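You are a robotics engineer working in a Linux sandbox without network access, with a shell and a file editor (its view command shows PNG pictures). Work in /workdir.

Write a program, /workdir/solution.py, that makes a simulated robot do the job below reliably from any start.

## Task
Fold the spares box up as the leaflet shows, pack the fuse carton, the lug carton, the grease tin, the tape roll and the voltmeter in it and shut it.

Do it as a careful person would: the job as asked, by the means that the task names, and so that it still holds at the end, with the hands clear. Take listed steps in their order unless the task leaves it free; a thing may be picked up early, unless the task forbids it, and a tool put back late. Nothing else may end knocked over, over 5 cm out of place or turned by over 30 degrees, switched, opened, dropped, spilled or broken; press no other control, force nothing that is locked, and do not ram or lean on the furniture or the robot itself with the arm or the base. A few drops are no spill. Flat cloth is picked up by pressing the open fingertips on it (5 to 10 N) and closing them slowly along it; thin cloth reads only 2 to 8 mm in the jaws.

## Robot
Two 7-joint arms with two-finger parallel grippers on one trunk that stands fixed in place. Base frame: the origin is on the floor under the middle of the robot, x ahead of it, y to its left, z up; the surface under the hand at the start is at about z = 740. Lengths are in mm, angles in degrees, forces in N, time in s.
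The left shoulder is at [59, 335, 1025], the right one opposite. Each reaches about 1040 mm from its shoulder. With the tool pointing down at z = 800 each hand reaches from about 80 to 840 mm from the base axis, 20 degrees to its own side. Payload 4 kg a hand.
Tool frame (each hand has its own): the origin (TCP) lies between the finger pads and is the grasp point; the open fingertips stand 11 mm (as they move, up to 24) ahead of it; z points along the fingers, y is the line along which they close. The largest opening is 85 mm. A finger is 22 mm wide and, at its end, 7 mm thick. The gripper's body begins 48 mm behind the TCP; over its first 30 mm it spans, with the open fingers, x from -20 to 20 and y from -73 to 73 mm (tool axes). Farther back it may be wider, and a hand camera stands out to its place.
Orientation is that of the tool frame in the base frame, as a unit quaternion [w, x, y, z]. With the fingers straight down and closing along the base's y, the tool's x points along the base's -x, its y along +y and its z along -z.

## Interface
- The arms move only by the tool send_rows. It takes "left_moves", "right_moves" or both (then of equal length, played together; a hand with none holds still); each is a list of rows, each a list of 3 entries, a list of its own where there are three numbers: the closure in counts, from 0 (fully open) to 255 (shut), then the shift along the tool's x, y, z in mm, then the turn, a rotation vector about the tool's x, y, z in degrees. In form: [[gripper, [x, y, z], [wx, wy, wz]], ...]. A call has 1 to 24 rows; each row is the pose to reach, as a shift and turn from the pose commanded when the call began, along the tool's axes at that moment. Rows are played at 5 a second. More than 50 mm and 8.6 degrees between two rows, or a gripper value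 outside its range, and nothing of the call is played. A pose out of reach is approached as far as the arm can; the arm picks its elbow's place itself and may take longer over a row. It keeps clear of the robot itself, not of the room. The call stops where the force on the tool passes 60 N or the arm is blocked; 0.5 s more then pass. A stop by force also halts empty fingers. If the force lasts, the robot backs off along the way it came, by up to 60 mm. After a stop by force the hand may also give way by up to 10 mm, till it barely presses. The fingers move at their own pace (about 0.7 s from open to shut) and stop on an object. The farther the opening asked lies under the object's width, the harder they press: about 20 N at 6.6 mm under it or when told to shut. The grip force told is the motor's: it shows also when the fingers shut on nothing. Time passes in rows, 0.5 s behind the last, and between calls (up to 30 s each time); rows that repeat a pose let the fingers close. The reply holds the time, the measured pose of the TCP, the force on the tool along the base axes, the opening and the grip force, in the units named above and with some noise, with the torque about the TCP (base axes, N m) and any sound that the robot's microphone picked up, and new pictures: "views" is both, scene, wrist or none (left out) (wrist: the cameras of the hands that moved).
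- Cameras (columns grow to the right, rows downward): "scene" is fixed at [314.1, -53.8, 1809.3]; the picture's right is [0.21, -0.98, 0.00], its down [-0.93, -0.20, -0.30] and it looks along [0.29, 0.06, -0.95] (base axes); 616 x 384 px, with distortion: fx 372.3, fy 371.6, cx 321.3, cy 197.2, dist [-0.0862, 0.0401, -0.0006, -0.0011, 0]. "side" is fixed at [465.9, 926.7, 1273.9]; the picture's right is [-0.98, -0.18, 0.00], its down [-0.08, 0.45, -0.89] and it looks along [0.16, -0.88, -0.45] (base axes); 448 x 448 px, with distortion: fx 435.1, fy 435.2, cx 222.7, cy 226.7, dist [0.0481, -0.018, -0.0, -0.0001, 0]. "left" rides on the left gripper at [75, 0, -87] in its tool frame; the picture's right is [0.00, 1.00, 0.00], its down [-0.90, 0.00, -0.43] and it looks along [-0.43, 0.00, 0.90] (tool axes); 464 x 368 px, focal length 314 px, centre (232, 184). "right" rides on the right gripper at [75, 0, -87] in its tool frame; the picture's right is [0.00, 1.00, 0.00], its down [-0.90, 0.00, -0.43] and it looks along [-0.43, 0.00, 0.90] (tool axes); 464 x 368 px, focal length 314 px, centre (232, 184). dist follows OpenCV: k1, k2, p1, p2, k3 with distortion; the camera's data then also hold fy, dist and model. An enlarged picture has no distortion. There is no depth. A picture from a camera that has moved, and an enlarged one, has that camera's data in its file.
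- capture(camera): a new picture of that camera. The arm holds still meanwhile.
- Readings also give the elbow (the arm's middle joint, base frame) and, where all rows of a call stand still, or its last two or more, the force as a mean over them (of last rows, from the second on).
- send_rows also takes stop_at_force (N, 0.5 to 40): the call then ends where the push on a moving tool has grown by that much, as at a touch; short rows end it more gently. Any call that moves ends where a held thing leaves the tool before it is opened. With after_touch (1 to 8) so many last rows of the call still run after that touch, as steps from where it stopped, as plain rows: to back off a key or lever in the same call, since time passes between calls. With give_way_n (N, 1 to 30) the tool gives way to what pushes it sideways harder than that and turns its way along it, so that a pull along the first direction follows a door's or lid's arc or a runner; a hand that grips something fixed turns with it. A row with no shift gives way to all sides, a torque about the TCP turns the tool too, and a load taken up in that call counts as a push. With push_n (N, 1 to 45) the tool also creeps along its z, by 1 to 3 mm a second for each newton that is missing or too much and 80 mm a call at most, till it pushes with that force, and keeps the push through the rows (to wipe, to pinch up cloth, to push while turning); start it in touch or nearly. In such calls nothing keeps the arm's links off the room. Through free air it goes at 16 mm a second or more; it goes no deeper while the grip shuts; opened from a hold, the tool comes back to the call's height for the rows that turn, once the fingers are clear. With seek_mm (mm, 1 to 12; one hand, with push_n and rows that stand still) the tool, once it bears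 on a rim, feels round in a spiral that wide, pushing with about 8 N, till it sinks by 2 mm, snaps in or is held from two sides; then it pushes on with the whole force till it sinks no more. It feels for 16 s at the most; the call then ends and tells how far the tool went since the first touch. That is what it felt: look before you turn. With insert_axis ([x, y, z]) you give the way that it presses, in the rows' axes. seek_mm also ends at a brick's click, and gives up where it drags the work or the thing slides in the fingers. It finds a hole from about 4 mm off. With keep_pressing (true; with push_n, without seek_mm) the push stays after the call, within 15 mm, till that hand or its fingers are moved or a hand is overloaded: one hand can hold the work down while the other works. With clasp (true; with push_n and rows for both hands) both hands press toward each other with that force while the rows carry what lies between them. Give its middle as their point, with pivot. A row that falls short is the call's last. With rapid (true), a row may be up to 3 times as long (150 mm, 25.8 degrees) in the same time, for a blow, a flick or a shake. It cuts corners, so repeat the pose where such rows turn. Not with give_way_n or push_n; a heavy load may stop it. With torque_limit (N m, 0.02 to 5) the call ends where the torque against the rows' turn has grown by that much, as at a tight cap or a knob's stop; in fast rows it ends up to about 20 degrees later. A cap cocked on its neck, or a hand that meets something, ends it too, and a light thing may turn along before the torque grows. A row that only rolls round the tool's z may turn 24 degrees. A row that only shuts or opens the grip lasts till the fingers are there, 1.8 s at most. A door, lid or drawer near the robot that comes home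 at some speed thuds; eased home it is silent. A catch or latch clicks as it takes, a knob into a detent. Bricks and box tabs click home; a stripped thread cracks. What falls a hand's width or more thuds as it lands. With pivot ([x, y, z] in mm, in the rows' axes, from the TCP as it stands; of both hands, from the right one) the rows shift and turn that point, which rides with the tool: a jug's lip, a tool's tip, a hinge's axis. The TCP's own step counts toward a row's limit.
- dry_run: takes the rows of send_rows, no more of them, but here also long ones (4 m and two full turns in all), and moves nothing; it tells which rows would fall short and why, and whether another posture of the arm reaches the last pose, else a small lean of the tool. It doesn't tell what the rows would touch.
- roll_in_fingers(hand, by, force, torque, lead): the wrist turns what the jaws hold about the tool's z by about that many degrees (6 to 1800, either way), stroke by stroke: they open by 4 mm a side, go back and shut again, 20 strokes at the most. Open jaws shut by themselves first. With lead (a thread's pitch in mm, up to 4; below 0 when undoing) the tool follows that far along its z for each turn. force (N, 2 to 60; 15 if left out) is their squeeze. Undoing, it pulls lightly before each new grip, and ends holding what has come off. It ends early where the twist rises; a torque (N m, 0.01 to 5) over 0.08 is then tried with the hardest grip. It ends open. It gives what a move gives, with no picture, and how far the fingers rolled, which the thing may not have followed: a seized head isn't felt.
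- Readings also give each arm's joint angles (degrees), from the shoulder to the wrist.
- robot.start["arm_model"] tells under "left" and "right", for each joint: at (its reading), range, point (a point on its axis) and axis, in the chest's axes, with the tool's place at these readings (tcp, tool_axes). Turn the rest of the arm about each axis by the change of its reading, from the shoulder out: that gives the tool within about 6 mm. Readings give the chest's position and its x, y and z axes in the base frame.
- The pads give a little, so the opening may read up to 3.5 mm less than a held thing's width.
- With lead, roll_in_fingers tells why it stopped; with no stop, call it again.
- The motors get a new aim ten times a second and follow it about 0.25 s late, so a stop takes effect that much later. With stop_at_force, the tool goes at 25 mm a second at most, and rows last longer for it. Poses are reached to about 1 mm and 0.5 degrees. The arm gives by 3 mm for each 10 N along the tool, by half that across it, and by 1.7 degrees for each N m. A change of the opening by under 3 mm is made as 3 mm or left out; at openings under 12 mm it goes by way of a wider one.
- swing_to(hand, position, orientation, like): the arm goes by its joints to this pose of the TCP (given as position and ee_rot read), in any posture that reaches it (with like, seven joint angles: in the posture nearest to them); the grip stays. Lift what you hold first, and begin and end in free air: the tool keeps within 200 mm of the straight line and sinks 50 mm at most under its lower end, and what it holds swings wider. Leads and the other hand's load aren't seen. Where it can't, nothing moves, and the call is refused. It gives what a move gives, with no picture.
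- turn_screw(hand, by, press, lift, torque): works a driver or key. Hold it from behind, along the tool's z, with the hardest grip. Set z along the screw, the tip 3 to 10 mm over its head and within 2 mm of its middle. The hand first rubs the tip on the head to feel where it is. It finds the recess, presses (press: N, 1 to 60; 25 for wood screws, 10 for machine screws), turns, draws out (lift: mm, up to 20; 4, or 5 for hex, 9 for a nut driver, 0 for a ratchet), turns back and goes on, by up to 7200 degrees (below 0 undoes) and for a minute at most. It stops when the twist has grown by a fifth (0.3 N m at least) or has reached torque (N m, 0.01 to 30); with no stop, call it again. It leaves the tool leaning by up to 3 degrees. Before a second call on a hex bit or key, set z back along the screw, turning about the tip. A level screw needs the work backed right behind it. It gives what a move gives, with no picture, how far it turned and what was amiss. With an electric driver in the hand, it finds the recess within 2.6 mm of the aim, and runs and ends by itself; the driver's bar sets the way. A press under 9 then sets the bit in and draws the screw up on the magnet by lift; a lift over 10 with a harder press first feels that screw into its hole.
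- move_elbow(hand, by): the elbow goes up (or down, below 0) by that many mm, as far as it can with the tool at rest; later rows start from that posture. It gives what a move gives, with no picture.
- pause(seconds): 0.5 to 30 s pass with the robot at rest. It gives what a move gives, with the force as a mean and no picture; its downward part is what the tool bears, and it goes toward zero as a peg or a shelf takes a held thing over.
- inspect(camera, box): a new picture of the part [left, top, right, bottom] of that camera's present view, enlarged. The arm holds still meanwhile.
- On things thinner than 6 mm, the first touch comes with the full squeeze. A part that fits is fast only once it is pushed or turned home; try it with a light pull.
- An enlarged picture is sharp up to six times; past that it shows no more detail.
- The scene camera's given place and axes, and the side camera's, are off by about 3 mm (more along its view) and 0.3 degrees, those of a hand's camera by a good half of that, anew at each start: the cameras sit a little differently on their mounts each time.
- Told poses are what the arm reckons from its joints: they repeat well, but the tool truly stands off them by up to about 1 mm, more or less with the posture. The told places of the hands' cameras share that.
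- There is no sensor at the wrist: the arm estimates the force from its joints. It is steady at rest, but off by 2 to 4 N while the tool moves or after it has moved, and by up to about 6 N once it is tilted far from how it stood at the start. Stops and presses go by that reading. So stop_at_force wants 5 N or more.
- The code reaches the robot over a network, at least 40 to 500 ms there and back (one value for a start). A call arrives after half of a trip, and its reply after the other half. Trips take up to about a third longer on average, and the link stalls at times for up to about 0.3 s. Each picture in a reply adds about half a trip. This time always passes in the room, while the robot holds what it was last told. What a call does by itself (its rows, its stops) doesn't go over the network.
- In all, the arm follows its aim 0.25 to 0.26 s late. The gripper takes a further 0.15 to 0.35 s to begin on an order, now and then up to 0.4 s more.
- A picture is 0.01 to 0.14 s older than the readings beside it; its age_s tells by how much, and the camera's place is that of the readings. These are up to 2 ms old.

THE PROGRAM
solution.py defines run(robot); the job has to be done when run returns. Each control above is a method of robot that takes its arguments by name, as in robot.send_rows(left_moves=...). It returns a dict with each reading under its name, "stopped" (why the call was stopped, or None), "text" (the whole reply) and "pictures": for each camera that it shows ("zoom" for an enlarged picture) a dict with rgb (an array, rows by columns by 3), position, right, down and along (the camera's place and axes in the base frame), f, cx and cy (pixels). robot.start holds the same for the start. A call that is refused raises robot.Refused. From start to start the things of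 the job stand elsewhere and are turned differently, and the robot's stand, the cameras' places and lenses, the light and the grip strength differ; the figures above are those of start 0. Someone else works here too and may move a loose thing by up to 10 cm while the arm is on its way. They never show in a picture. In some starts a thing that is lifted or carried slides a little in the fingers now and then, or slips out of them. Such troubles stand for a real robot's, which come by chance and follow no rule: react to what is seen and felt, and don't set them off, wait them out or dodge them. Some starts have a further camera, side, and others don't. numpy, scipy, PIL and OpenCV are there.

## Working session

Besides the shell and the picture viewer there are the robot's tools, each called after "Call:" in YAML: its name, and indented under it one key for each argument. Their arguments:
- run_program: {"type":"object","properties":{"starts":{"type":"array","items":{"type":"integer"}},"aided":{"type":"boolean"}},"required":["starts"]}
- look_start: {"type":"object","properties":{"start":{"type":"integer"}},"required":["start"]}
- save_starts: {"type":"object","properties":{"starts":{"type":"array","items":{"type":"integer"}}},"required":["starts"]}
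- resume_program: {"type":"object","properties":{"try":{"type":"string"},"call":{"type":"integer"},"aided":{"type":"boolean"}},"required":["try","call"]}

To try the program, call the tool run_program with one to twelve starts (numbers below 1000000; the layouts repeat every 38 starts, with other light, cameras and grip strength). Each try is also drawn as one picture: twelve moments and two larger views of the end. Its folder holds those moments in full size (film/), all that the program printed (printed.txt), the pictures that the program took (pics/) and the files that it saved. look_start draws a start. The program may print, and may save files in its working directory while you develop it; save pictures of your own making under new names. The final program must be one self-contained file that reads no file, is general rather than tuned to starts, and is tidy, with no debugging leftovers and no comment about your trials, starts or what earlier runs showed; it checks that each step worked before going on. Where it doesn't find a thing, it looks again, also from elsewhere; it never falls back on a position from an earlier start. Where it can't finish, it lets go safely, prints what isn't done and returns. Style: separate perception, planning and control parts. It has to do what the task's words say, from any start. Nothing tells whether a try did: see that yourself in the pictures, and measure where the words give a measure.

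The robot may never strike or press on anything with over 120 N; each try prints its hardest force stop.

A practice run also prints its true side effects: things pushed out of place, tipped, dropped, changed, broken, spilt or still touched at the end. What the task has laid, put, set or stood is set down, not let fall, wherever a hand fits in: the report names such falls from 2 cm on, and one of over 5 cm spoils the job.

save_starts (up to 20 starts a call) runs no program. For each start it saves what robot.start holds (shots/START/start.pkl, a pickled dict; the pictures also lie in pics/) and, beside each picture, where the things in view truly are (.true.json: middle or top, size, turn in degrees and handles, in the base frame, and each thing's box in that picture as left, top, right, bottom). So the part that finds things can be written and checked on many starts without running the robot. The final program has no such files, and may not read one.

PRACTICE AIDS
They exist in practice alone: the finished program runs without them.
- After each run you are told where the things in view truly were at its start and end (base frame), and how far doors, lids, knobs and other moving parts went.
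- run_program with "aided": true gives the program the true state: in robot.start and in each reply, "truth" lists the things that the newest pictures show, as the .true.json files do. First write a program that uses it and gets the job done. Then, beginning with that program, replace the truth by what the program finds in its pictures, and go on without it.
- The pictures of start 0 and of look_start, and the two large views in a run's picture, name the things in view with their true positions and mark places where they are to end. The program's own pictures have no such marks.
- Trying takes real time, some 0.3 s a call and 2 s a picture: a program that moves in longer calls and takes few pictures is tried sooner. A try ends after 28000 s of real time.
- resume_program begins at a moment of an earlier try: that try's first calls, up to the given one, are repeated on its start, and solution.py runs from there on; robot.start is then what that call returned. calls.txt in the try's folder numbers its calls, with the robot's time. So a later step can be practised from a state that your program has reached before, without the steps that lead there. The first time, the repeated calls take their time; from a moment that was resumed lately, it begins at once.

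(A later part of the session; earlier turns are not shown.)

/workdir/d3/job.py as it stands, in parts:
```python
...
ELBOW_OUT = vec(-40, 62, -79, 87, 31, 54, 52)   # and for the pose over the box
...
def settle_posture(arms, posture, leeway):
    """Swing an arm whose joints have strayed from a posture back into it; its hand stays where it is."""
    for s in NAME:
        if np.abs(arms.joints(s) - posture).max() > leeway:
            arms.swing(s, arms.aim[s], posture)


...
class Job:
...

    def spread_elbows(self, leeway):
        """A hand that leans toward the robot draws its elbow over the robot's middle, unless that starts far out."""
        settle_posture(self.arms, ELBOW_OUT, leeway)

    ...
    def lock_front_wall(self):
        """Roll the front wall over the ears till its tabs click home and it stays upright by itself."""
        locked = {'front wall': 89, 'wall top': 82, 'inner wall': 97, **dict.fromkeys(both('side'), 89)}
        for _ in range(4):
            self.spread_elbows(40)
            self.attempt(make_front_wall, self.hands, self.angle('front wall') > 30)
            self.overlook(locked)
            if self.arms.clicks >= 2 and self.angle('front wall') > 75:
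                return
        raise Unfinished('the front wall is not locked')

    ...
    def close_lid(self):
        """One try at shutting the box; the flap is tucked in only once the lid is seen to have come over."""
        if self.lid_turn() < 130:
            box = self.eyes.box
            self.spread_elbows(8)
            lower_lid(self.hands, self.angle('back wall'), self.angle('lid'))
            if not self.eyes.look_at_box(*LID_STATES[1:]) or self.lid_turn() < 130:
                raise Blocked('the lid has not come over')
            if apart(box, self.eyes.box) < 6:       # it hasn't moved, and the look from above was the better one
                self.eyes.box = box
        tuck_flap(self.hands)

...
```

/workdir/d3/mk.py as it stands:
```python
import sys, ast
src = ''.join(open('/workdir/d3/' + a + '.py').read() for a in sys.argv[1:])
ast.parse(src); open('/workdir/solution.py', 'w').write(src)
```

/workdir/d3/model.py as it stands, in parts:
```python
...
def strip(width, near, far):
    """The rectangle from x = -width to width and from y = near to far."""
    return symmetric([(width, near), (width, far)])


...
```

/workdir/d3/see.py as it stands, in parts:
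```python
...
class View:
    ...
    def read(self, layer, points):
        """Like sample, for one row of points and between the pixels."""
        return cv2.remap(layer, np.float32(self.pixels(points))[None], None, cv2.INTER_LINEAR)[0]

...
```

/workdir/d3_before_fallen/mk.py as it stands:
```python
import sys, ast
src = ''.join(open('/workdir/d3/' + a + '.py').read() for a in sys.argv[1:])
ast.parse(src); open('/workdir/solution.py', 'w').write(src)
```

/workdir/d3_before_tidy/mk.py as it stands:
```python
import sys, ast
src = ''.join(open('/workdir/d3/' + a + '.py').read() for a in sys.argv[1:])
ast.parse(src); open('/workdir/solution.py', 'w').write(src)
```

```bash
cd /workdir; python tmp/post.py 061; sed -E 's/ [a-z]+=[-0-9]+//g' runs/061_start79/log.txt | cut -c1-175
```

```text
begin               before j3 L -70..-70  R -73..-73  | L j3  -79..-2   j5  -39..33   j6   52..88   j7   47..103  | R j3  -80..-1   j5  -39..29   j6   55..87   j7   56..112  | mast L415 R415 low L1233 R1238
roll_front_wall     before j3 L -79..-79  R -80..-80  | L j3  -33..-32  j5   19..21   j6   75..75   j7  -40..-39  | R j3  -50..-23  j5   42..69   j6   33..63   j7  -45..21   | mast L499 R199 low L1211 R1276
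squeeze_front_wall  before j3 L -32..-32  R -34..-34  | L j3  -32..-31  j5   19..19   j6   75..75   j7  -39..-39  | R j3  -47..-46  j5   49..50   j6   27..29   j7   11..13   | mast L497 R495 low L1211 R1277
press_tabs          before j3 L -31..-31  R -46..-46  | L j3  -94..-2   j5  -40..39   j6   52..88   j7  -39..104  | R j3  -88..-2   j5  -39..43   j6   34..87   j7   19..112  | mast L415 R415 low L1213 R1236
fold_flap           before j3 L -79..-79  R -80..-80  | L j3  -73..-22  j5   28..99   j6   52..60   j7  -68..56   | R j3  -77..6    j5  -45..29   j6   25..80   j7  -92..61   | mast L268 R378 low L1225 R1211
fold_wing1          before j3 L -73..-73  R -77..-77  | L j3  -71..-31  j5   25..63   j6   -6..58   j7   18..58   | R j3  -77..-59  j5   29..46   j6   22..63   j7   47..60   | mast L568 R636 low L1222 R1134
fold_wing2          before j3 L -71..-71  R -77..-77  | L j3  -70..-52  j5   24..37   j6   18..58   j7   45..58   | R j3  -71..-45  j5   22..62   j6    2..62   j7   31..66   | mast L586 R625 low L1149 R1190
#4 247s send_ L(-300,31,339) F(2,-1,3) j-70,11,83,70 E229,506,1368 R(201,39,340) F(0,-0,-0) j-73,12,84,69 E232,-514,1362 B485,-49,741/-91/0 
#5 251s swing L(-299,29,340) F(1,-2,1) j-2,-24,88,99 E210,358,1417 R(201,38,340) F(0,0,-0) j-73,12,84,69 E231,-514,1362 B485,-49,741/-91/0 
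#6 255s swing L(-299,29,340) F(2,-1,3) j-2,-24,88,99 E211,358,1417 R(200,38,340) F(-1,1,1) j-1,-24,87,100 E209,-358,1417 B485,-49,741/-91/0 
look1 #9 255s/452 survey B(485,-49,-91)e(0,0,0) f(289,102,122)e(-1,1,3) l(384,293,39)e(-1,1,0) g(288,215,135)e(-1,1,0) t(297,-208,0)e(-0,3,0) v(536,-293,292)e(1,3,1) S[692. 14
#10 260s send_ L(-100,60,190) F(1,0,1) j-11,-39,55,103 E300,327,1370 R(100,60,190) F(-1,-0,-1) j-9,-39,61,112 E286,-370,1377 B485,-49,741/-91/0 
  drift 0.2 0.6
look2 #12 260s/460 look_at_box B(486,-47,-91)e(1,2,0) True q55 [0.1]
#13 266s swing L(-100,60,190) F(-0,-1,1) j-79,33,52,47 E376,514,1233 R(100,60,190) F(-1,-1,-0) j-9,-39,61,112 E286,-370,1377 B485,-49,741/-91/0 
#14 270s swing L(-100,60,190) F(0,-1,1) j-79,33,52,47 E376,514,1233 R(100,60,190) F(-0,-0,1) j-80,29,55,56 E324,-579,1238 B485,-49,741/-91/0 
> roll_front_wall
#15 275s send_ L(-105,32,10) F(1,-2,3) op50 j-33,21,75,-40 E429,255,1212 R(-53,-185,9) F(-1,1,-0) j-24,67,63,-45 E197,-31,1287 B485,-49,741/-91/0 
#16 276s send_ L(-105,34,10) F(1,-1,1) op8 j-33,21,75,-40 E429,255,1212 R(-57,-184,9) F(-1,1,-0) j-24,67,63,-45 E197,-31,1287 B485,-50,742/-90/0 
#17 280s send_ L(-101,34,10) F(-4,-4,25) op3 j-32,19,75,-39 E429,254,1211 R(-58,-156,8) F(-1,-0,-1) j-23,69,62,-42 E213,-38,1287 B489,-48,741/-89/0 
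#18 285s send_ L(-102,33,10) F(-3,-2,24) op3 j-32,19,75,-39 E429,254,1212 R(-74,-29,41) F(-0,-2,5) j-50,42,36,21 E392,-320,1283 B489,-48,741/-90/0 
#19 287s send_ L(-102,33,10) F(-3,-2,24) op3 j-32,19,75,-39 E429,254,1212 R(-74,-33,20) F(0,2,1) j-47,44,33,19 E397,-312,1276 B489,-48,741/-90/0 
#20 290s pause L(-102,33,10) F(-3,-2,24) op3 j-32,19,75,-39 E429,254,1212 R(-74,-33,20) F(0,2,1) j-47,44,33,19 E397,-312,1276 B489,-48,741/-90/0 
#21 292s send_ L(-102,33,10) F(-2,-1,23) op3 j-32,19,75,-39 E429,254,1211 R(-64,-113,95) F(0,2,-1) j-34,54,48,-15 E254,-192,1372 B489,-48,741/-90/0 
> squeeze_front_wall
#22 296s send_ L(-101,33,9) F(-3,-2,24) op3 j-32,19,75,-39 E429,254,1212 R(-64,-56,7) F(3,3,0) op43 j-47,49,29,13 E396,-313,1277 B489,-48,741/-90/0 
#23 300s send_ L(-102,33,9) F(0,-1,4) op3 j-32,19,75,-39 E429,253,1211 R(-63,-66,11) F(-0,0,-2) op21 j-46,50,28,11 E388,-308,1288 B487,-48,743/-91/1 stopped in row 15 (right h
#24 304s send_ L(-102,33,9) F(-1,-3,24) op3 j-31,19,75,-39 E428,252,1213 R(-63,-71,11) F(-1,2,3) op9 j-46,49,28,11 E388,-308,1288 B487,-49,741/-91/0 
#25 307s send_ L(-102,33,9) F(-1,-3,24) op3 j-31,19,75,-39 E428,252,1213 R(-63,-72,11) F(-0,-0,-0) op45 j-46,49,27,11 E388,-307,1288 B487,-49,741/-91/0 
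> press_tabs
#26 311s send_ L(-102,33,9) F(-1,-3,24) op3 j-31,19,75,-39 E428,252,1213 R(-12,-72,63) F(-0,2,-0) j-55,43,34,19 E359,-375,1317 B487,-49,741/-91/0  heard: click, click
#27 313s send_ L(-102,33,10) F(-1,-1,2) op40 j-31,19,75,-39 E427,252,1215 R(-10,-69,63) F(-0,1,-0) j-55,43,34,19 E359,-375,1317 B485,-47,741/-91/0 
#28 317s send_ L(-100,60,190) F(-1,-1,3) j-84,39,54,42 E381,523,1217 R(100,62,190) F(1,0,0) j-80,30,56,55 E328,-577,1236 B485,-47,741/-91/0 
  drift 0.6 0.5
look3 #30 317s/594 look_at_box B(486,-46,-90)e(1,1,1) True q71/89/90/89/90/89 [0.4]
#31 321s send_ L(-297,28,340) F(-0,-2,2) j-94,30,88,53 E268,567,1304 R(203,39,340) F(0,-0,1) j-88,25,87,58 E256,-551,1324 B485,-47,741/-91/0 
#32 326s swing L(-298,30,340) F(1,-2,2) j-2,-24,87,99 E209,359,1417 R(202,39,340) F(-1,0,1) j-88,25,87,58 E256,-551,1324 B485,-47,741/-91/0 
#33 331s swing L(-298,30,340) F(1,-1,4) j-2,-24,87,99 E209,359,1417 R(202,38,340) F(-2,-0,-0) j-2,-24,87,100 E208,-359,1418 B485,-47,741/-91/0 
look4 #36 331s/616 survey B(486,-46,-90)e(1,1,1) f(289,101,120)e(-1,0,1) l(383,293,39)e(-2,1,-0) g(287,215,180)e(-2,1,0) t(296,-208,180)e(-1,3,0) v(536,-293,291)e(1,3,0) S[692
#37 335s send_ L(-102,61,190) F(2,-1,3) j-10,-40,56,104 E300,328,1370 R(99,61,189) F(1,-1,1) j-9,-39,60,112 E288,-370,1376 B485,-47,741/-91/0 
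  drift 0.7 0.7
look5 #39 335s/622 look_at_box B(486,-46,-90)e(1,1,1) True q71 [0.1]
#40 341s swing L(-102,61,190) F(-0,-2,2) j-79,33,52,47 E374,515,1236 R(98,61,189) F(1,0,1) j-9,-39,60,112 E288,-370,1376 B485,-47,741/-91/0 
#41 345s swing L(-102,60,190) F(-1,-1,2) j-79,33,52,47 E374,515,1236 R(98,61,190) F(0,1,0) j-80,29,56,56 E328,-576,1237 B485,-47,741/-91/0 
> fold_flap
#42 350s send_ L(-31,-71,12) F(-1,-2,2) op40 j-48,49,53,7 E390,239,1270 R(32,202,217) F(-0,1,-1) op80 j5,-32,80,-92 E377,-279,1297 B485,-47,741/-91/0 
#43 352s send_ L(-31,-71,12) F(-1,-2,2) op10 j-48,49,53,7 E390,239,1270 R(32,202,217) F(-0,1,-1) op80 j5,-32,79,-92 E377,-279,1297 B485,-47,742/-91/0 
#44 354s send_ L(-31,-61,12) F(-1,1,2) op10 j-22,99,53,-68 E256,80,1301 R(36,218,217) F(1,1,-1) op80 j5,-32,80,-92 E377,-279,1297 B468,-46,789/-90/40 
#45 358s send_ L(-30,-71,13) F(-1,-2,2) op10 j-46,47,52,9 E385,234,1274 R(39,26,197) F(-1,2,0) op30 j2,-34,57,-82 E249,-294,1399 B486,-47,743/-91/1 
#46 360s send_ L(-30,-70,12) F(0,0,2) op10 j-46,47,52,8 E385,234,1274 R(39,49,197) F(-1,1,-1) op3 j1,-37,46,-75 E232,-299,1408 B486,-47,742/-91/0 
#47 363s send_ L(-30,-71,12) F(-1,-2,6) op10 j-46,47,52,9 E385,234,1274 R(37,251,31) F(0,4,0) op3 j-8,-45,26,-55 E407,-309,1262 B486,-47,741/-91/0 
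#48 366s pause L(-30,-71,13) F(-0,-3,4) op9 j-46,47,52,9 E385,234,1274 R(36,251,32) F(-1,4,1) op3 j-8,-45,25,-54 E406,-311,1263 B486,-47,741/-91/0 
#49 368s send_ L(-30,-71,13) F(-1,-2,5) op10 j-46,47,52,8 E385,234,1274 R(37,246,78) F(-1,2,1) op3 j6,-35,72,-86 E433,-274,1211 B486,-47,741/-91/0 
#50 370s send_ L(-30,-71,13) F(-1,-1,3) op40 j-46,47,52,8 E385,234,1274 R(37,246,79) F(-1,-1,-0) op70 j6,-35,72,-86 E433,-275,1212 B486,-47,741/-91/0 
#51 371s send_ L(-31,-71,82) F(-0,-1,3) op40 j-50,41,60,13 E361,254,1309 R(87,226,159) F(-2,-0,-2) op70 j6,-34,78,-84 E403,-303,1267 B486,-47,741/-91/0 
#52 376s send_ L(-102,129,190) F(0,-0,4) j-73,28,59,56 E399,479,1225 R(98,131,190) F(1,1,-0) j-77,29,63,61 E366,-548,1214 B486,-47,741/-91/0 
  drift 0.3 0.3
look6 #54 376s/714 look_at_box B(486,-46,-91)e(0,2,0) True q66/59/21 [0.3]
> fold_wing -1 22.0
#55 380s send_ L(-131,179,10) F(0,1,2) j-32,61,-6,20 E410,402,1247 R(-3,178,86) F(-1,1,1) j-62,41,25,47 E407,-489,1201 B485,-50,741/-91/0 
#56 382s send_ L(-133,180,8) F(-2,1,2) j-31,61,-6,20 E410,401,1247 R(-3,203,10) F(2,-4,19) j-59,46,22,50 E436,-485,1135 B488,-56,763/-89/17 
#57 385s send_ L(-72,212,17) F(-5,0,7) j-37,61,3,18 E429,373,1223 R(-5,203,10) F(2,-2,17) j-59,46,22,50 E436,-485,1134 B490,-55,763/-90/17 
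#58 389s pause L(-72,212,17) F(-4,1,6) j-37,61,3,18 E429,372,1222 R(-5,203,10) F(2,-2,18) j-59,46,22,50 E436,-485,1134 B490,-55,763/-90/17 
#59 392s send_ L(-145,203,40) F(1,0,2) j-47,63,7,25 E406,460,1226 R(-3,192,64) F(0,0,-0) j-61,43,25,48 E418,-488,1179 B486,-55,741/-90/0 
#60 394s send_ L(-108,131,191) F(0,0,3) j-71,25,58,58 E396,477,1231 R(91,129,190) F(1,-0,0) j-77,29,63,60 E367,-547,1214 B486,-55,741/-90/0 
  drift 1.0 0.5
look7 #62 394s/753 look_at_box B(486,-54,-90)e(0,2,-0) True q67/92/17 [0.3]
> fold_wing 1 17.7
#63 398s send_ L(6,185,79) F(-1,-2,2) j-54,35,21,45 E434,394,1207 R(134,178,9) F(0,2,0) j-45,62,3,34 E379,-528,1215 B483,-49,741/-89/0 
#64 401s send_ L(10,204,10) F(-2,-6,20) j-52,37,18,49 E458,388,1149 R(138,175,8) F(2,2,-0) j-45,62,2,34 E380,-526,1216 B486,-46,763/-89/17 
#65 404s send_ L(10,204,9) F(-2,-3,16) j-52,37,18,49 E458,388,1149 R(77,209,17) F(5,0,4) j-45,60,5,31 E409,-473,1212 B489,-49,763/-88/17 
#66 408s pause L(10,204,9) F(-2,-3,16) j-52,37,18,49 E458,388,1149 R(77,209,17) F(5,0,4) j-45,60,6,31 E409,-473,1212 B489,-49,763/-88/17 
#67 411s send_ L(9,192,64) F(-0,-0,3) j-54,35,21,46 E440,392,1194 R(151,196,39) F(-0,1,1) j-58,62,16,39 E367,-566,1190 B485,-49,741/-88/0 
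#68 413s send_ L(-89,135,190) F(-0,-1,2) j-70,24,58,58 E398,470,1234 R(109,127,190) F(0,-0,1) j-71,22,62,66 E359,-539,1235 B485,-49,741/-88/0 
  drift 0.6 0.8
look8 #70 413s/789 look_at_box B(486,-47,-89)e(0,2,-1) True q59/87/17 [0.3]
```

```bash
cd /workdir; python - <<'EOF'
p='d3/job.py'; s=open(p).read()
s=s.replace("def spread_elbows(self, leeway):","def spread_elbows(self):").replace("settle_posture(self.arms, ELBOW_OUT, leeway)","settle_posture(self.arms, ELBOW_OUT, 10)")
s=s.replace("spread_elbows(40)","spread_elbows()").replace("spread_elbows(8)","spread_elbows()")
open(p,'w').write(s)
import glob,re,collections
c=collections.Counter()
for f in glob.glob('runs/04[4-9]*/log.txt')+glob.glob('runs/05[0-4]*/log.txt'):
    for l in open(f):
        if l.startswith('#'):
            t=re.sub(r'^.* j[-0-9,]+( E[-0-9,]+)?','',l.strip()); t=re.sub(r' [a-z]+=[-0-9]+| B[-0-9,/]+','',t); t=re.sub(r'[-0-9.]+','N',t).strip()
            if t: c[t[:170]]+=1
for t,n in c.most_common(): print(n,t)
EOF
python d3/mk.py geom model see poses plan ctrl fold job dbg dbg2; awk 'length>120' d3/{geom,model,see,poses,plan,ctrl,fold,job}.py
```

```text
35 heard: click, click
30 stopped in row N (right hand): the held thing left the tool; the commanded pose is now the measured one
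7 the left forearm leant on something, up to N N
2 right hand out of reach, approached as far as the arm can: row N (row N: joint N at its end (N is at the shoulder); short by N mm and N degrees)
2 stopped in row N (left hand): the held thing left the tool; the commanded pose is now the measured one
1 stopped in row N (right hand): the force on the tool changed by as much as was asked; the commanded pose now lies on the row's line, as far
```

Call:
run_program:
  starts: [82,86,87,88,89,91,92,93,94,95,96,97]
  aided: true

```text
start 82: the program ran to its end; ended at 419 s after 224 calls; force stops 0; side effects: none; picture: runs/062_start82/film.png
truly, at the start (base frame, mm): spares box middle [479.0, -5.0, 741.0], turned -95.0 degrees; fuse carton middle [412.0, 253.0, 749.0], turned 34.0 degrees; spares box inside top [480.0, -5.0, 743.0], turned -95.0 degrees; lug carton middle [503.0, 276.0, 750.0], turned -92.0 degrees; grease tin middle [609.0, 202.0, 749.0], turned 84.0 degrees; tape roll middle [550.0, -287.0, 749.0], turned -179.0 degrees; voltmeter middle [350.0, -251.0, 750.0], turned -38.0 degrees; spares box right back ear middle [564.0, -137.0, 741.0], turned to 0.0 degrees (shut 90.0, open 0.0); spares box right side middle [468.0, -129.0, 741.0], turned to 0.0 degrees (shut 90.0, open 0.0); spares box right lid wing middle [659.0, -135.0, 741.0], turned to 0.0 degrees (shut 90.0, open 0.0); spares box right front ear middle [369.0, -120.0, 741.0], turned to -0.0 degrees (shut 90.0, open 0.0); spares box back wall middle [575.0, -14.0, 741.0], turned to -0.0 degrees (shut 90.0, open 0.0); spares box left side middle [489.0, 118.0, 741.0], turned to 0.0 degrees (shut 90.0, open 0.0); spares box left back ear middle [585.0, 110.0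, 741.0], turned to 0.0 degrees (shut 90.0, open 0.0); spares box left front ear middle [390.0, 127.0, 741.0], turned to -0.0 degrees (shut 90.0, open 0.0); spares box lid middle [666.0, -22.0, 741.0], turned to 0.0 degrees (shut 90.0, open 0.0)
truly, at the end (base frame, mm): spares box middle [497.0, -62.0, 741.0], turned -88.0 degrees; fuse carton middle [466.0, -109.0, 752.0], turned 93.0 degrees; spares box inside top [499.0, -62.0, 743.0], turned -88.0 degrees; lug carton middle [465.0, -20.0, 753.0], turned -88.0 degrees; grease tin middle [523.0, 0.0, 752.0], turned 168.0 degrees; tape roll middle [528.0, -56.0, 752.0], turned -131.0 degrees; voltmeter middle [527.0, -121.0, 753.0], turned 2.0 degrees; spares box left back ear middle [565.0, 17.0, 764.0], turned to 89.5 degrees (shut 90.0, open 0.0); spares box right back ear middle [571.0, -135.0, 764.0], turned to 89.5 degrees (shut 90.0, open 0.0); spares box left lid wing middle [497.0, 35.0, 766.0], turned to 91.5 degrees (shut 90.0, open 0.0); spares box right lid wing middle [504.0, -159.0, 766.0], turned to 87.6 degrees (shut 90.0, open 0.0); spares box left side middle [493.0, 40.0, 764.0], turned to 89.9 degrees (shut 90.0, open 0.0); spares box right side middle [501.0, -163.0, 764.0], turned to 89.4 degrees (shut 90.0, open 0.0); spares box lid middle [503.0, -62.0, 784.0], turned to 93.1 degrees (shut 90.0, open 0.0); spares box back wall middle [571.0, -59.0, 764.0], turned to 89.3 degrees (shut 90.0, open 0.0); spares box left front ear middle [423.0, 8.0, 764.0], turned to 89.6 degrees (shut 90.0, open 0.0)
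truly, parts that move: spares box right back ear turns from 90 (shut) to 0 (open) degrees: 0 at the start, -27.9 to 151.3 on the way, 89.5 at the end; spares box right side turns from 90 (shut) to 0 (open) degrees: 0 at the start, -0.1 to 146.7 on the way, 89.4 at the end; spares box right lid wing turns from 90 (shut) to 0 (open) degrees: 0 at the start, 0 to 146.7 on the way, 87.6 at the end; spares box right front ear turns from 90 (shut) to 0 (open) degrees: -0 at the start, -27.9 to 152.6 on the way, 89.6 at the end; spares box back wall turns from 90 (shut) to 0 (open) degrees: -0 at the start, -0.2 to 90.5 on the way, 89.3 at the end; spares box left side turns from 90 (shut) to 0 (open) degrees: 0 at the start, -0.1 to 147 on the way, 89.9 at the end; spares box left back ear turns from 90 (shut) to 0 (open) degrees: 0 at the start, -29 to 151 on the way, 89.5 at the end; spares box left front ear turns from 90 (shut) to 0 (open) degrees: -0 at the start, -29.1 to 152.4 on the way, 89.6 at the end
The box is folded, packed and shut.

start 86: the program ran to its end; ended at 417 s after 216 calls; force stops 0; side effects: none; picture: runs/062_start86/film.png
truly, at the start (base frame, mm): spares box middle [538.0, -73.0, 741.0], turned -66.0 degrees; fuse carton middle [509.0, 311.0, 749.0], turned 97.0 degrees; spares box inside top [540.0, -72.0, 743.0], turned -66.0 degrees; lug carton middle [628.0, 259.0, 750.0], turned 105.0 degrees; grease tin middle [714.0, 200.0, 749.0], turned 71.0 degrees; tape roll middle [672.0, -416.0, 749.0], turned -26.0 degrees; voltmeter middle [708.0, -296.0, 750.0], turned -156.0 degrees; spares box left back ear middle [575.0, 80.0, 741.0], turned to 0.0 degrees (shut 90.0, open 0.0); spares box left side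 middle [487.0, 41.0, 741.0], turned to 0.0 degrees (shut 90.0, open 0.0); spares box left lid wing middle [665.0, 110.0, 741.0], turned to 0.0 degrees (shut 90.0, open 0.0); spares box left front ear middle [397.0, 0.0, 741.0], turned to -0.0 degrees (shut 90.0, open 0.0); spares box back wall middle [626.0, -33.0, 741.0], turned to -0.0 degrees (shut 90.0, open 0.0); spares box lid middle [710.0, 5.0, 741.0], turned to -0.0 degrees (shut 90.0, open 0.0); spares box front wall middle [450.0, -112.0, 741.0], turned to -0.0 degrees (shut 90.0, open 0.0); spares box lid flap middle [789.0, 41.0, 741.0], turned to 0.0 degrees (shut 90.0, open 0.0); spares box wall top middle [426.0, -123.0, 741.0], turned to -0.0 degrees (shut 90.0, open 0.0)
truly, at the end (base frame, mm): spares box middle [493.0, -72.0, 741.0], turned -87.0 degrees; fuse carton middle [462.0, -119.0, 752.0], turned 93.0 degrees; spares box inside top [495.0, -72.0, 743.0], turned -87.0 degrees; lug carton middle [461.0, -31.0, 753.0], turned 93.0 degrees; grease tin middle [520.0, -9.0, 752.0], turned 110.0 degrees; tape roll middle [522.0, -66.0, 752.0], turned 14.0 degrees; voltmeter middle [521.0, -131.0, 753.0], turned -177.0 degrees; spares box right back ear middle [568.0, -145.0, 764.0], turned to 89.5 degrees (shut 90.0, open 0.0); spares box left back ear middle [560.0, 8.0, 764.0], turned to 89.5 degrees (shut 90.0, open 0.0); spares box left lid wing middle [492.0, 25.0, 767.0], turned to 89.5 degrees (shut 90.0, open 0.0); spares box right lid wing middle [502.0, -169.0, 767.0], turned to 87.6 degrees (shut 90.0, open 0.0); spares box left side middle [488.0, 29.0, 764.0], turned to 89.7 degrees (shut 90.0, open 0.0); spares box right side middle [498.0, -174.0, 764.0], turned to 89.4 degrees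 (shut 90.0, open 0.0); spares box lid middle [499.0, -72.0, 784.0], turned to 93.2 degrees (shut 90.0, open 0.0); spares box back wall middle [568.0, -68.0, 764.0], turned to 88.7 degrees (shut 90.0, open 0.0); spares box left front ear middle [419.0, -2.0, 764.0], turned to 89.6 degrees (shut 90.0, open 0.0)
truly, parts that move: spares box left back ear turns from 90 (shut) to 0 (open) degrees: 0 at the start, -28 to 151.2 on the way, 89.5 at the end; spares box left side turns from 90 (shut) to 0 (open) degrees: 0 at the start, -0.1 to 146.8 on the way, 89.7 at the end; spares box left lid wing turns from 90 (shut) to 0 (open) degrees: 0 at the start, 0 to 156.5 on the way, 89.5 at the end; spares box left front ear turns from 90 (shut) to 0 (open) degrees: -0 at the start, -28.1 to 151.3 on the way, 89.6 at the end; spares box back wall turns from 90 (shut) to 0 (open) degrees: -0 at the start, -0.2 to 90.5 on the way, 88.7 at the end; spares box lid turns from 90 (shut) to 0 (open) degrees: -0 at the start, -0.5 to 93.2 on the way, 93.2 at the end; spares box front wall turns from 90 (shut) to 0 (open) degrees: -0 at the start, -0 to 90.8 on the way, 89.3 at the end; spares box lid flap turns from 90 (shut) to 0 (open) degrees: 0 at the start, 0 to 112.1 on the way, 86.7 at the end
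The box is folded, packed and shut.

start 87: the program ran to its end; ended at 453 s after 259 calls; force stops 0; side effects: none; picture: runs/062_start87/film.png
truly, at the start (base frame, mm): spares box middle [575.0, -79.0, 741.0], turned -92.0 degrees; fuse carton middle [631.0, 125.0, 749.0], turned 71.0 degrees; spares box inside top [576.0, -79.0, 743.0], turned -92.0 degrees; lug carton middle [404.0, 113.0, 750.0], turned 70.0 degrees; grease tin middle [509.0, 175.0, 749.0], turned -127.0 degrees; tape roll middle [493.0, -295.0, 749.0], turned 74.0 degrees; voltmeter middle [587.0, -308.0, 750.0], turned -18.0 degrees; spares box right front ear middle [471.0, -200.0, 741.0], turned to -0.0 degrees (shut 90.0, open 0.0); spares box right side middle [570.0, -203.0, 741.0], turned to 0.0 degrees (shut 90.0, open 0.0); spares box right back ear middle [667.0, -206.0, 741.0], turned to 0.0 degrees (shut 90.0, open 0.0); spares box left front ear middle [479.0, 48.0, 741.0], turned to -0.0 degrees (shut 90.0, open 0.0); spares box front wall middle [478.0, -76.0, 741.0], turned to -0.0 degrees (shut 90.0, open 0.0); spares box wall top middle [452.0, -75.0, 741.0], turned to -0.0 degrees (shut 90.0, open 0.0); spares box inner wall middle [427.0, -74.0, 741.0], turned to 0.0 degrees (shut 90.0, open 0.0); spares box left side middle [579.0, 45.0, 741.0], turned to 0.0 degrees (shut 90.0, open 0.0); spares box right lid wing middle [762.0, -200.0, 741.0], turned to 0.0 degrees (shut 90.0, open 0.0)
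truly, at the end (base frame, mm): spares box middle [497.0, -98.0, 741.0], turned -88.0 degrees; fuse carton middle [465.0, -144.0, 752.0], turned 92.0 degrees; spares box inside top [498.0, -98.0, 743.0], turned -88.0 degrees; lug carton middle [465.0, -55.0, 753.0], turned 91.0 degrees; grease tin middle [523.0, -36.0, 752.0], turned -90.0 degrees; tape roll middle [524.0, -91.0, 752.0], turned 92.0 degrees; voltmeter middle [523.0, -158.0, 753.0], turned 1.0 degrees; spares box right back ear middle [570.0, -172.0, 764.0], turned to 89.4 degrees (shut 90.0, open 0.0); spares box left back ear middle [565.0, -20.0, 764.0], turned to 89.4 degrees (shut 90.0, open 0.0); spares box right lid wing middle [503.0, -195.0, 767.0], turned to 89.2 degrees (shut 90.0, open 0.0); spares box left lid wing middle [498.0, -1.0, 767.0], turned to 89.8 degrees (shut 90.0, open 0.0); spares box right side middle [499.0, -200.0, 764.0], turned to 89.5 degrees (shut 90.0, open 0.0); spares box left side middle [494.0, 4.0, 764.0], turned to 89.5 degrees (shut 90.0, open 0.0); spares box lid middle [503.0, -98.0, 784.0], turned to 94.1 degrees (shut 90.0, open 0.0); spares box back wall middle [571.0, -96.0, 764.0], turned to 88.2 degrees (shut 90.0, open 0.0); spares box left front ear middle [424.0, -27.0, 764.0], turned to 89.6 degrees (shut 90.0, open 0.0)
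truly, parts that move: spares box right front ear turns from 90 (shut) to 0 (open) degrees: -0 at the start, -29.6 to 152.2 on the way, 89.6 at the end; spares box right side turns from 90 (shut) to 0 (open) degrees: 0 at the start, -0.1 to 147.2 on the way, 89.5 at the end; spares box right back ear turns from 90 (shut) to 0 (open) degrees: 0 at the start, -29.5 to 151.2 on the way, 89.4 at the end; spares box left front ear turns from 90 (shut) to 0 (open) degrees: -0 at the start, -28 to 154.4 on the way, 89.6 at the end; spares box front wall turns from 90 (shut) to 0 (open) degrees: -0 at the start, -0 to 90.8 on the way, 89.3 at the end; spares box wall top turns from 90 (shut) to 0 (open) degrees: -0 at the start, -0 to 89.6 on the way, 86.7 at the end; spares box inner wall turns from 90 (shut) to 0 (open) degrees: 0 at the start, 0 to 106.8 on the way, 92.4 at the end; spares box left side turns from 90 (shut) to 0 (open) degrees: 0 at the start, -0.1 to 146.8 on the way, 89.5 at the end
#117 227s send_ L(-102,34,10) F(-0,2,0) op3 j-29,17,80,-39 E430,213,1188 R(-63,-64,9) F(-0,2,0) op25 j-46,46,27,20 E386,-344,1290 lfe=90 ls=90 lbe=87 iw=76 fw=88 wt=84 rfe=90 B501,-91,742/-90/0 stopped in row 11 (right hand): the held thing left the tool; the commanded pose is now the measured one
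#118 230s send_ L(-102,34,10) F(-1,-1,2) op3 j-29,16,80,-39 E429,212,1189 R(-63,-71,10) F(-0,2,1) op9 j-46,46,26,20 E384,-344,1293 lfe=90 ls=90 lbe=87 iw=107 fw=90 wt=74 rfe=90 B500,-92,742/-90/0 stopped in row 12 (right hand): the held thing left the tool; the commanded pose is now the measured one
The box is folded, packed and shut.

start 88: the program ran to its end; ended at 485 s after 236 calls; force stops 0; side effects: none; picture: runs/062_start88/film.png
truly, at the start (base frame, mm): spares box middle [389.0, 22.0, 741.0], turned -103.0 degrees; fuse carton middle [408.0, 227.0, 749.0], turned 155.0 degrees; spares box inside top [391.0, 22.0, 743.0], turned -103.0 degrees; lug carton middle [427.0, 317.0, 750.0], turned -23.0 degrees; grease tin middle [570.0, 241.0, 749.0], turned -157.0 degrees; tape roll middle [370.0, -191.0, 749.0], turned 146.0 degrees; voltmeter middle [538.0, -278.0, 750.0], turned 12.0 degrees; spares box right lid wing middle [550.0, -132.0, 741.0], turned to 0.0 degrees (shut 90.0, open 0.0); spares box right back ear middle [455.0, -120.0, 741.0], turned to 0.0 degrees (shut 90.0, open 0.0); spares box lid middle [573.0, -20.0, 741.0], turned to -0.0 degrees (shut 90.0, open 0.0); spares box back wall middle [484.0, 1.0, 741.0], turned to -0.0 degrees (shut 90.0, open 0.0); spares box lid flap middle [658.0, -39.0, 741.0], turned to 0.0 degrees (shut 90.0, open 0.0); spares box right side middle [361.0, -99.0, 741.0], turned to 0.0 degrees (shut 90.0, open 0.0); spares box left lid wing middle [601.0, 91.0, 741.0], turned to 0.0 degrees (shut 90.0, open 0.0); spares box left side middle [417.0, 143.0, 741.0], turned to 0.0 degrees (shut 90.0, open 0.0); spares box left back ear middle [511.0, 122.0, 741.0], turned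 to 0.0 degrees (shut 90.0, open 0.0)
truly, at the end (base frame, mm): spares box middle [485.0, -44.0, 741.0], turned -89.0 degrees; fuse carton middle [453.0, -89.0, 752.0], turned -89.0 degrees; spares box inside top [487.0, -44.0, 743.0], turned -89.0 degrees; lug carton middle [452.0, -2.0, 753.0], turned -89.0 degrees; grease tin middle [514.0, 17.0, 752.0], turned -121.0 degrees; tape roll middle [517.0, -39.0, 752.0], turned 179.0 degrees; voltmeter middle [514.0, -103.0, 753.0], turned 1.0 degrees; spares box left back ear middle [555.0, 34.0, 764.0], turned to 89.4 degrees (shut 90.0, open 0.0); spares box right back ear middle [558.0, -119.0, 764.0], turned to 89.4 degrees (shut 90.0, open 0.0); spares box left lid wing middle [489.0, 52.0, 767.0], turned to 93.8 degrees (shut 90.0, open 0.0); spares box right lid wing middle [492.0, -141.0, 766.0], turned to 88.9 degrees (shut 90.0, open 0.0); spares box left side middle [484.0, 58.0, 764.0], turned to 89.9 degrees (shut 90.0, open 0.0); spares box right side middle [487.0, -145.0, 764.0], turned to 89.6 degrees (shut 90.0, open 0.0); spares box lid middle [492.0, -43.0, 784.0], turned to 95.0 degrees (shut 90.0, open 0.0); spares box back wall middle [561.0, -42.0, 764.0], turned to 87.4 degrees (shut 90.0, open 0.0); spares box left front ear middle [413.0, 28.0, 764.0], turned to 89.6 degrees (shut 90.0, open 0.0)
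truly, parts that move: spares box right lid wing turns from 90 (shut) to 0 (open) degrees: 0 at the start, 0 to 154.4 on the way, 88.9 at the end; spares box right back ear turns from 90 (shut) to 0 (open) degrees: 0 at the start, -28.7 to 151.6 on the way, 89.4 at the end; spares box lid turns from 90 (shut) to 0 (open) degrees: -0 at the start, -0.6 to 95 on the way, 95 at the end; spares box back wall turns from 90 (shut) to 0 (open) degrees: -0 at the start, -0.2 to 90.5 on the way, 87.4 at the end; spares box lid flap turns from 90 (shut) to 0 (open) degrees: 0 at the start, 0 to 109.1 on the way, 84.6 at the end; spares box right side turns from 90 (shut) to 0 (open) degrees: 0 at the start, -0.1 to 147 on the way, 89.6 at the end; spares box left lid wing turns from 90 (shut) to 0 (open) degrees: 0 at the start, 0 to 162.6 on the way, 93.8 at the end; spares box left side turns from 90 (shut) to 0 (open) degrees: 0 at the start, -0.1 to 148.7 on the way, 89.9 at the end
#96 223s send_ L(-102,33,9) F(-1,-2,-0) op3 j-32,20,76,-39 E432,259,1208 R(-63,-61,7) F(-0,-1,-0) op30 j-49,52,31,11 E402,-314,1270 lfe=90 ls=90 lbe=86 iw=69 fw=88 wt=85 rfe=89 B495,-41,742/-90/0 stopped in row 7 (right hand): the held thing left the tool; the commanded pose is now the measured one
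The box is folded, packed and shut.

start 89: the program ran to its end; ended at 493 s after 270 calls; force stops 0; side effects: none; picture: runs/062_start89/film.png
truly, at the start (base frame, mm): spares box middle [589.0, -6.0, 741.0], turned -145.0 degrees; fuse carton middle [425.0, 455.0, 749.0], turned -85.0 degrees; spares box inside top [590.0, -7.0, 743.0], turned -145.0 degrees; lug carton middle [539.0, 327.0, 750.0], turned -56.0 degrees; grease tin middle [426.0, 209.0, 749.0], turned -67.0 degrees; tape roll middle [328.0, 86.0, 749.0], turned 4.0 degrees; voltmeter middle [366.0, -142.0, 750.0], turned 131.0 degrees; spares box right side middle [487.0, -76.0, 741.0], turned to 0.0 degrees (shut 90.0, open 0.0); spares box right front ear middle [431.0, 6.0, 741.0], turned to -0.0 degrees (shut 90.0, open 0.0); spares box right back ear middle [542.0, -155.0, 741.0], turned to 0.0 degrees (shut 90.0, open 0.0); spares box front wall middle [534.0, 74.0, 741.0], turned to -0.0 degrees (shut 90.0, open 0.0); spares box wall top middle [519.0, 95.0, 741.0], turned to -0.0 degrees (shut 90.0, open 0.0); spares box inner wall middle [505.0, 116.0, 741.0], turned to 0.0 degrees (shut 90.0, open 0.0); spares box back wall middle [644.0, -85.0, 741.0], turned to -0.0 degrees (shut 90.0, open 0.0); spares box right lid wing middle [604.0, -228.0, 741.0], turned to 0.0 degrees (shut 90.0, open 0.0); spares box left side middle [691.0, 65.0, 741.0], turned to 0.0 degrees (shut 90.0, open 0.0)
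truly, at the end (base frame, mm): spares box middle [495.0, -87.0, 741.0], turned -89.0 degrees; fuse carton middle [462.0, -132.0, 752.0], turned -89.0 degrees; spares box inside top [497.0, -87.0, 743.0], turned -89.0 degrees; lug carton middle [464.0, -45.0, 753.0], turned -89.0 degrees; grease tin middle [522.0, -26.0, 752.0], turned -68.0 degrees; tape roll middle [522.0, -79.0, 752.0], turned 37.0 degrees; voltmeter middle [525.0, -146.0, 753.0], turned 1.0 degrees; spares box right back ear middle [567.0, -162.0, 764.0], turned to 89.4 degrees (shut 90.0, open 0.0); spares box left back ear middle [565.0, -10.0, 764.0], turned to 89.4 degrees (shut 90.0, open 0.0); spares box left lid wing middle [498.0, 10.0, 766.0], turned to 89.8 degrees (shut 90.0, open 0.0); spares box right lid wing middle [501.0, -184.0, 766.0], turned to 87.6 degrees (shut 90.0, open 0.0); spares box left side middle [494.0, 15.0, 764.0], turned to 89.8 degrees (shut 90.0, open 0.0); spares box right side middle [497.0, -188.0, 764.0], turned to 89.6 degrees (shut 90.0, open 0.0); spares box lid middle [502.0, -87.0, 784.0], turned to 94.7 degrees (shut 90.0, open 0.0); spares box back wall middle [570.0, -86.0, 764.0], turned to 87.7 degrees (shut 90.0, open 0.0); spares box left front ear middle [423.0, -15.0, 764.0], turned to 89.6 degrees (shut 90.0, open 0.0)
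truly, parts that move: spares box right side turns from 90 (shut) to 0 (open) degrees: 0 at the start, -0.2 to 146.7 on the way, 89.6 at the end; spares box right front ear turns from 90 (shut) to 0 (open) degrees: -0 at the start, -27.9 to 151 on the way, 89.6 at the end; spares box right back ear turns from 90 (shut) to 0 (open) degrees: 0 at the start, -27.9 to 150.9 on the way, 89.4 at the end; spares box front wall turns from 90 (shut) to 0 (open) degrees: -0 at the start, -0 to 90.8 on the way, 89.3 at the end; spares box wall top turns from 90 (shut) to 0 (open) degrees: -0 at the start, -0 to 91.4 on the way, 87.3 at the end; spares box inner wall turns from 90 (shut) to 0 (open) degrees: 0 at the start, 0 to 109.2 on the way, 91.8 at the end; spares box back wall turns from 90 (shut) to 0 (open) degrees: -0 at the start, -0.2 to 90.5 on the way, 87.7 at the end; spares box right lid wing turns from 90 (shut) to 0 (open) degrees: 0 at the start, 0 to 151.7 on the way, 87.6 at the end
The box is folded, packed and shut.

start 91: the program ran to its end; ended at 542 s after 255 calls; force stops 0; side effects: none; picture: runs/062_start91/film.png
truly, at the start (base frame, mm): spares box middle [558.0, 60.0, 741.0], turned -85.0 degrees; fuse carton middle [409.0, 353.0, 749.0], turned -172.0 degrees; spares box inside top [560.0, 60.0, 743.0], turned -85.0 degrees; lug carton middle [390.0, 247.0, 750.0], turned -80.0 degrees; grease tin middle [602.0, 333.0, 749.0], turned 93.0 degrees; tape roll middle [478.0, -215.0, 749.0], turned -107.0 degrees; voltmeter middle [627.0, -168.0, 750.0], turned 93.0 degrees; spares box left front ear middle [448.0, 174.0, 741.0], turned to -0.0 degrees (shut 90.0, open 0.0); spares box left side middle [546.0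, 184.0, 741.0], turned to 0.0 degrees (shut 90.0, open 0.0); spares box right front ear middle [471.0, -73.0, 741.0], turned to -0.0 degrees (shut 90.0, open 0.0); spares box right side middle [570.0, -64.0, 741.0], turned to 0.0 degrees (shut 90.0, open 0.0); spares box left back ear middle [642.0, 192.0, 741.0], turned to 0.0 degrees (shut 90.0, open 0.0); spares box right back ear middle [665.0, -54.0, 741.0], turned to 0.0 degrees (shut 90.0, open 0.0); spares box front wall middle [462.0, 51.0, 741.0], turned to -0.0 degrees (shut 90.0, open 0.0); spares box wall top middle [436.0, 48.0, 741.0], turned to -0.0 degrees (shut 90.0, open 0.0); spares box inner wall middle [411.0, 46.0, 741.0], turned to 0.0 degrees (shut 90.0, open 0.0)
truly, at the end (base frame, mm): spares box middle [503.0, -54.0, 741.0], turned -87.0 degrees; fuse carton middle [475.0, -100.0, 752.0], turned -86.0 degrees; spares box inside top [505.0, -54.0, 743.0], turned -87.0 degrees; lug carton middle [471.0, -12.0, 753.0], turned -87.0 degrees; grease tin middle [528.0, 8.0, 752.0], turned 132.0 degrees; tape roll middle [534.0, -49.0, 752.0], turned -71.0 degrees; voltmeter middle [532.0, -113.0, 753.0], turned 3.0 degrees; spares box left back ear middle [570.0, 26.0, 764.0], turned to 89.5 degrees (shut 90.0, open 0.0); spares box right back ear middle [578.0, -126.0, 764.0], turned to 89.5 degrees (shut 90.0, open 0.0); spares box left lid wing middle [502.0, 42.0, 766.0], turned to 93.7 degrees (shut 90.0, open 0.0); spares box right lid wing middle [512.0, -151.0, 766.0], turned to 87.6 degrees (shut 90.0, open 0.0); spares box left side middle [497.0, 48.0, 764.0], turned to 89.7 degrees (shut 90.0, open 0.0); spares box right side middle [508.0, -155.0, 764.0], turned to 89.6 degrees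 (shut 90.0, open 0.0); spares box lid middle [509.0, -54.0, 783.0], turned to 94.2 degrees (shut 90.0, open 0.0); spares box back wall middle [577.0, -50.0, 764.0], turned to 88.5 degrees (shut 90.0, open 0.0); spares box left front ear middle [428.0, 15.0, 764.0], turned to 89.6 degrees (shut 90.0, open 0.0)
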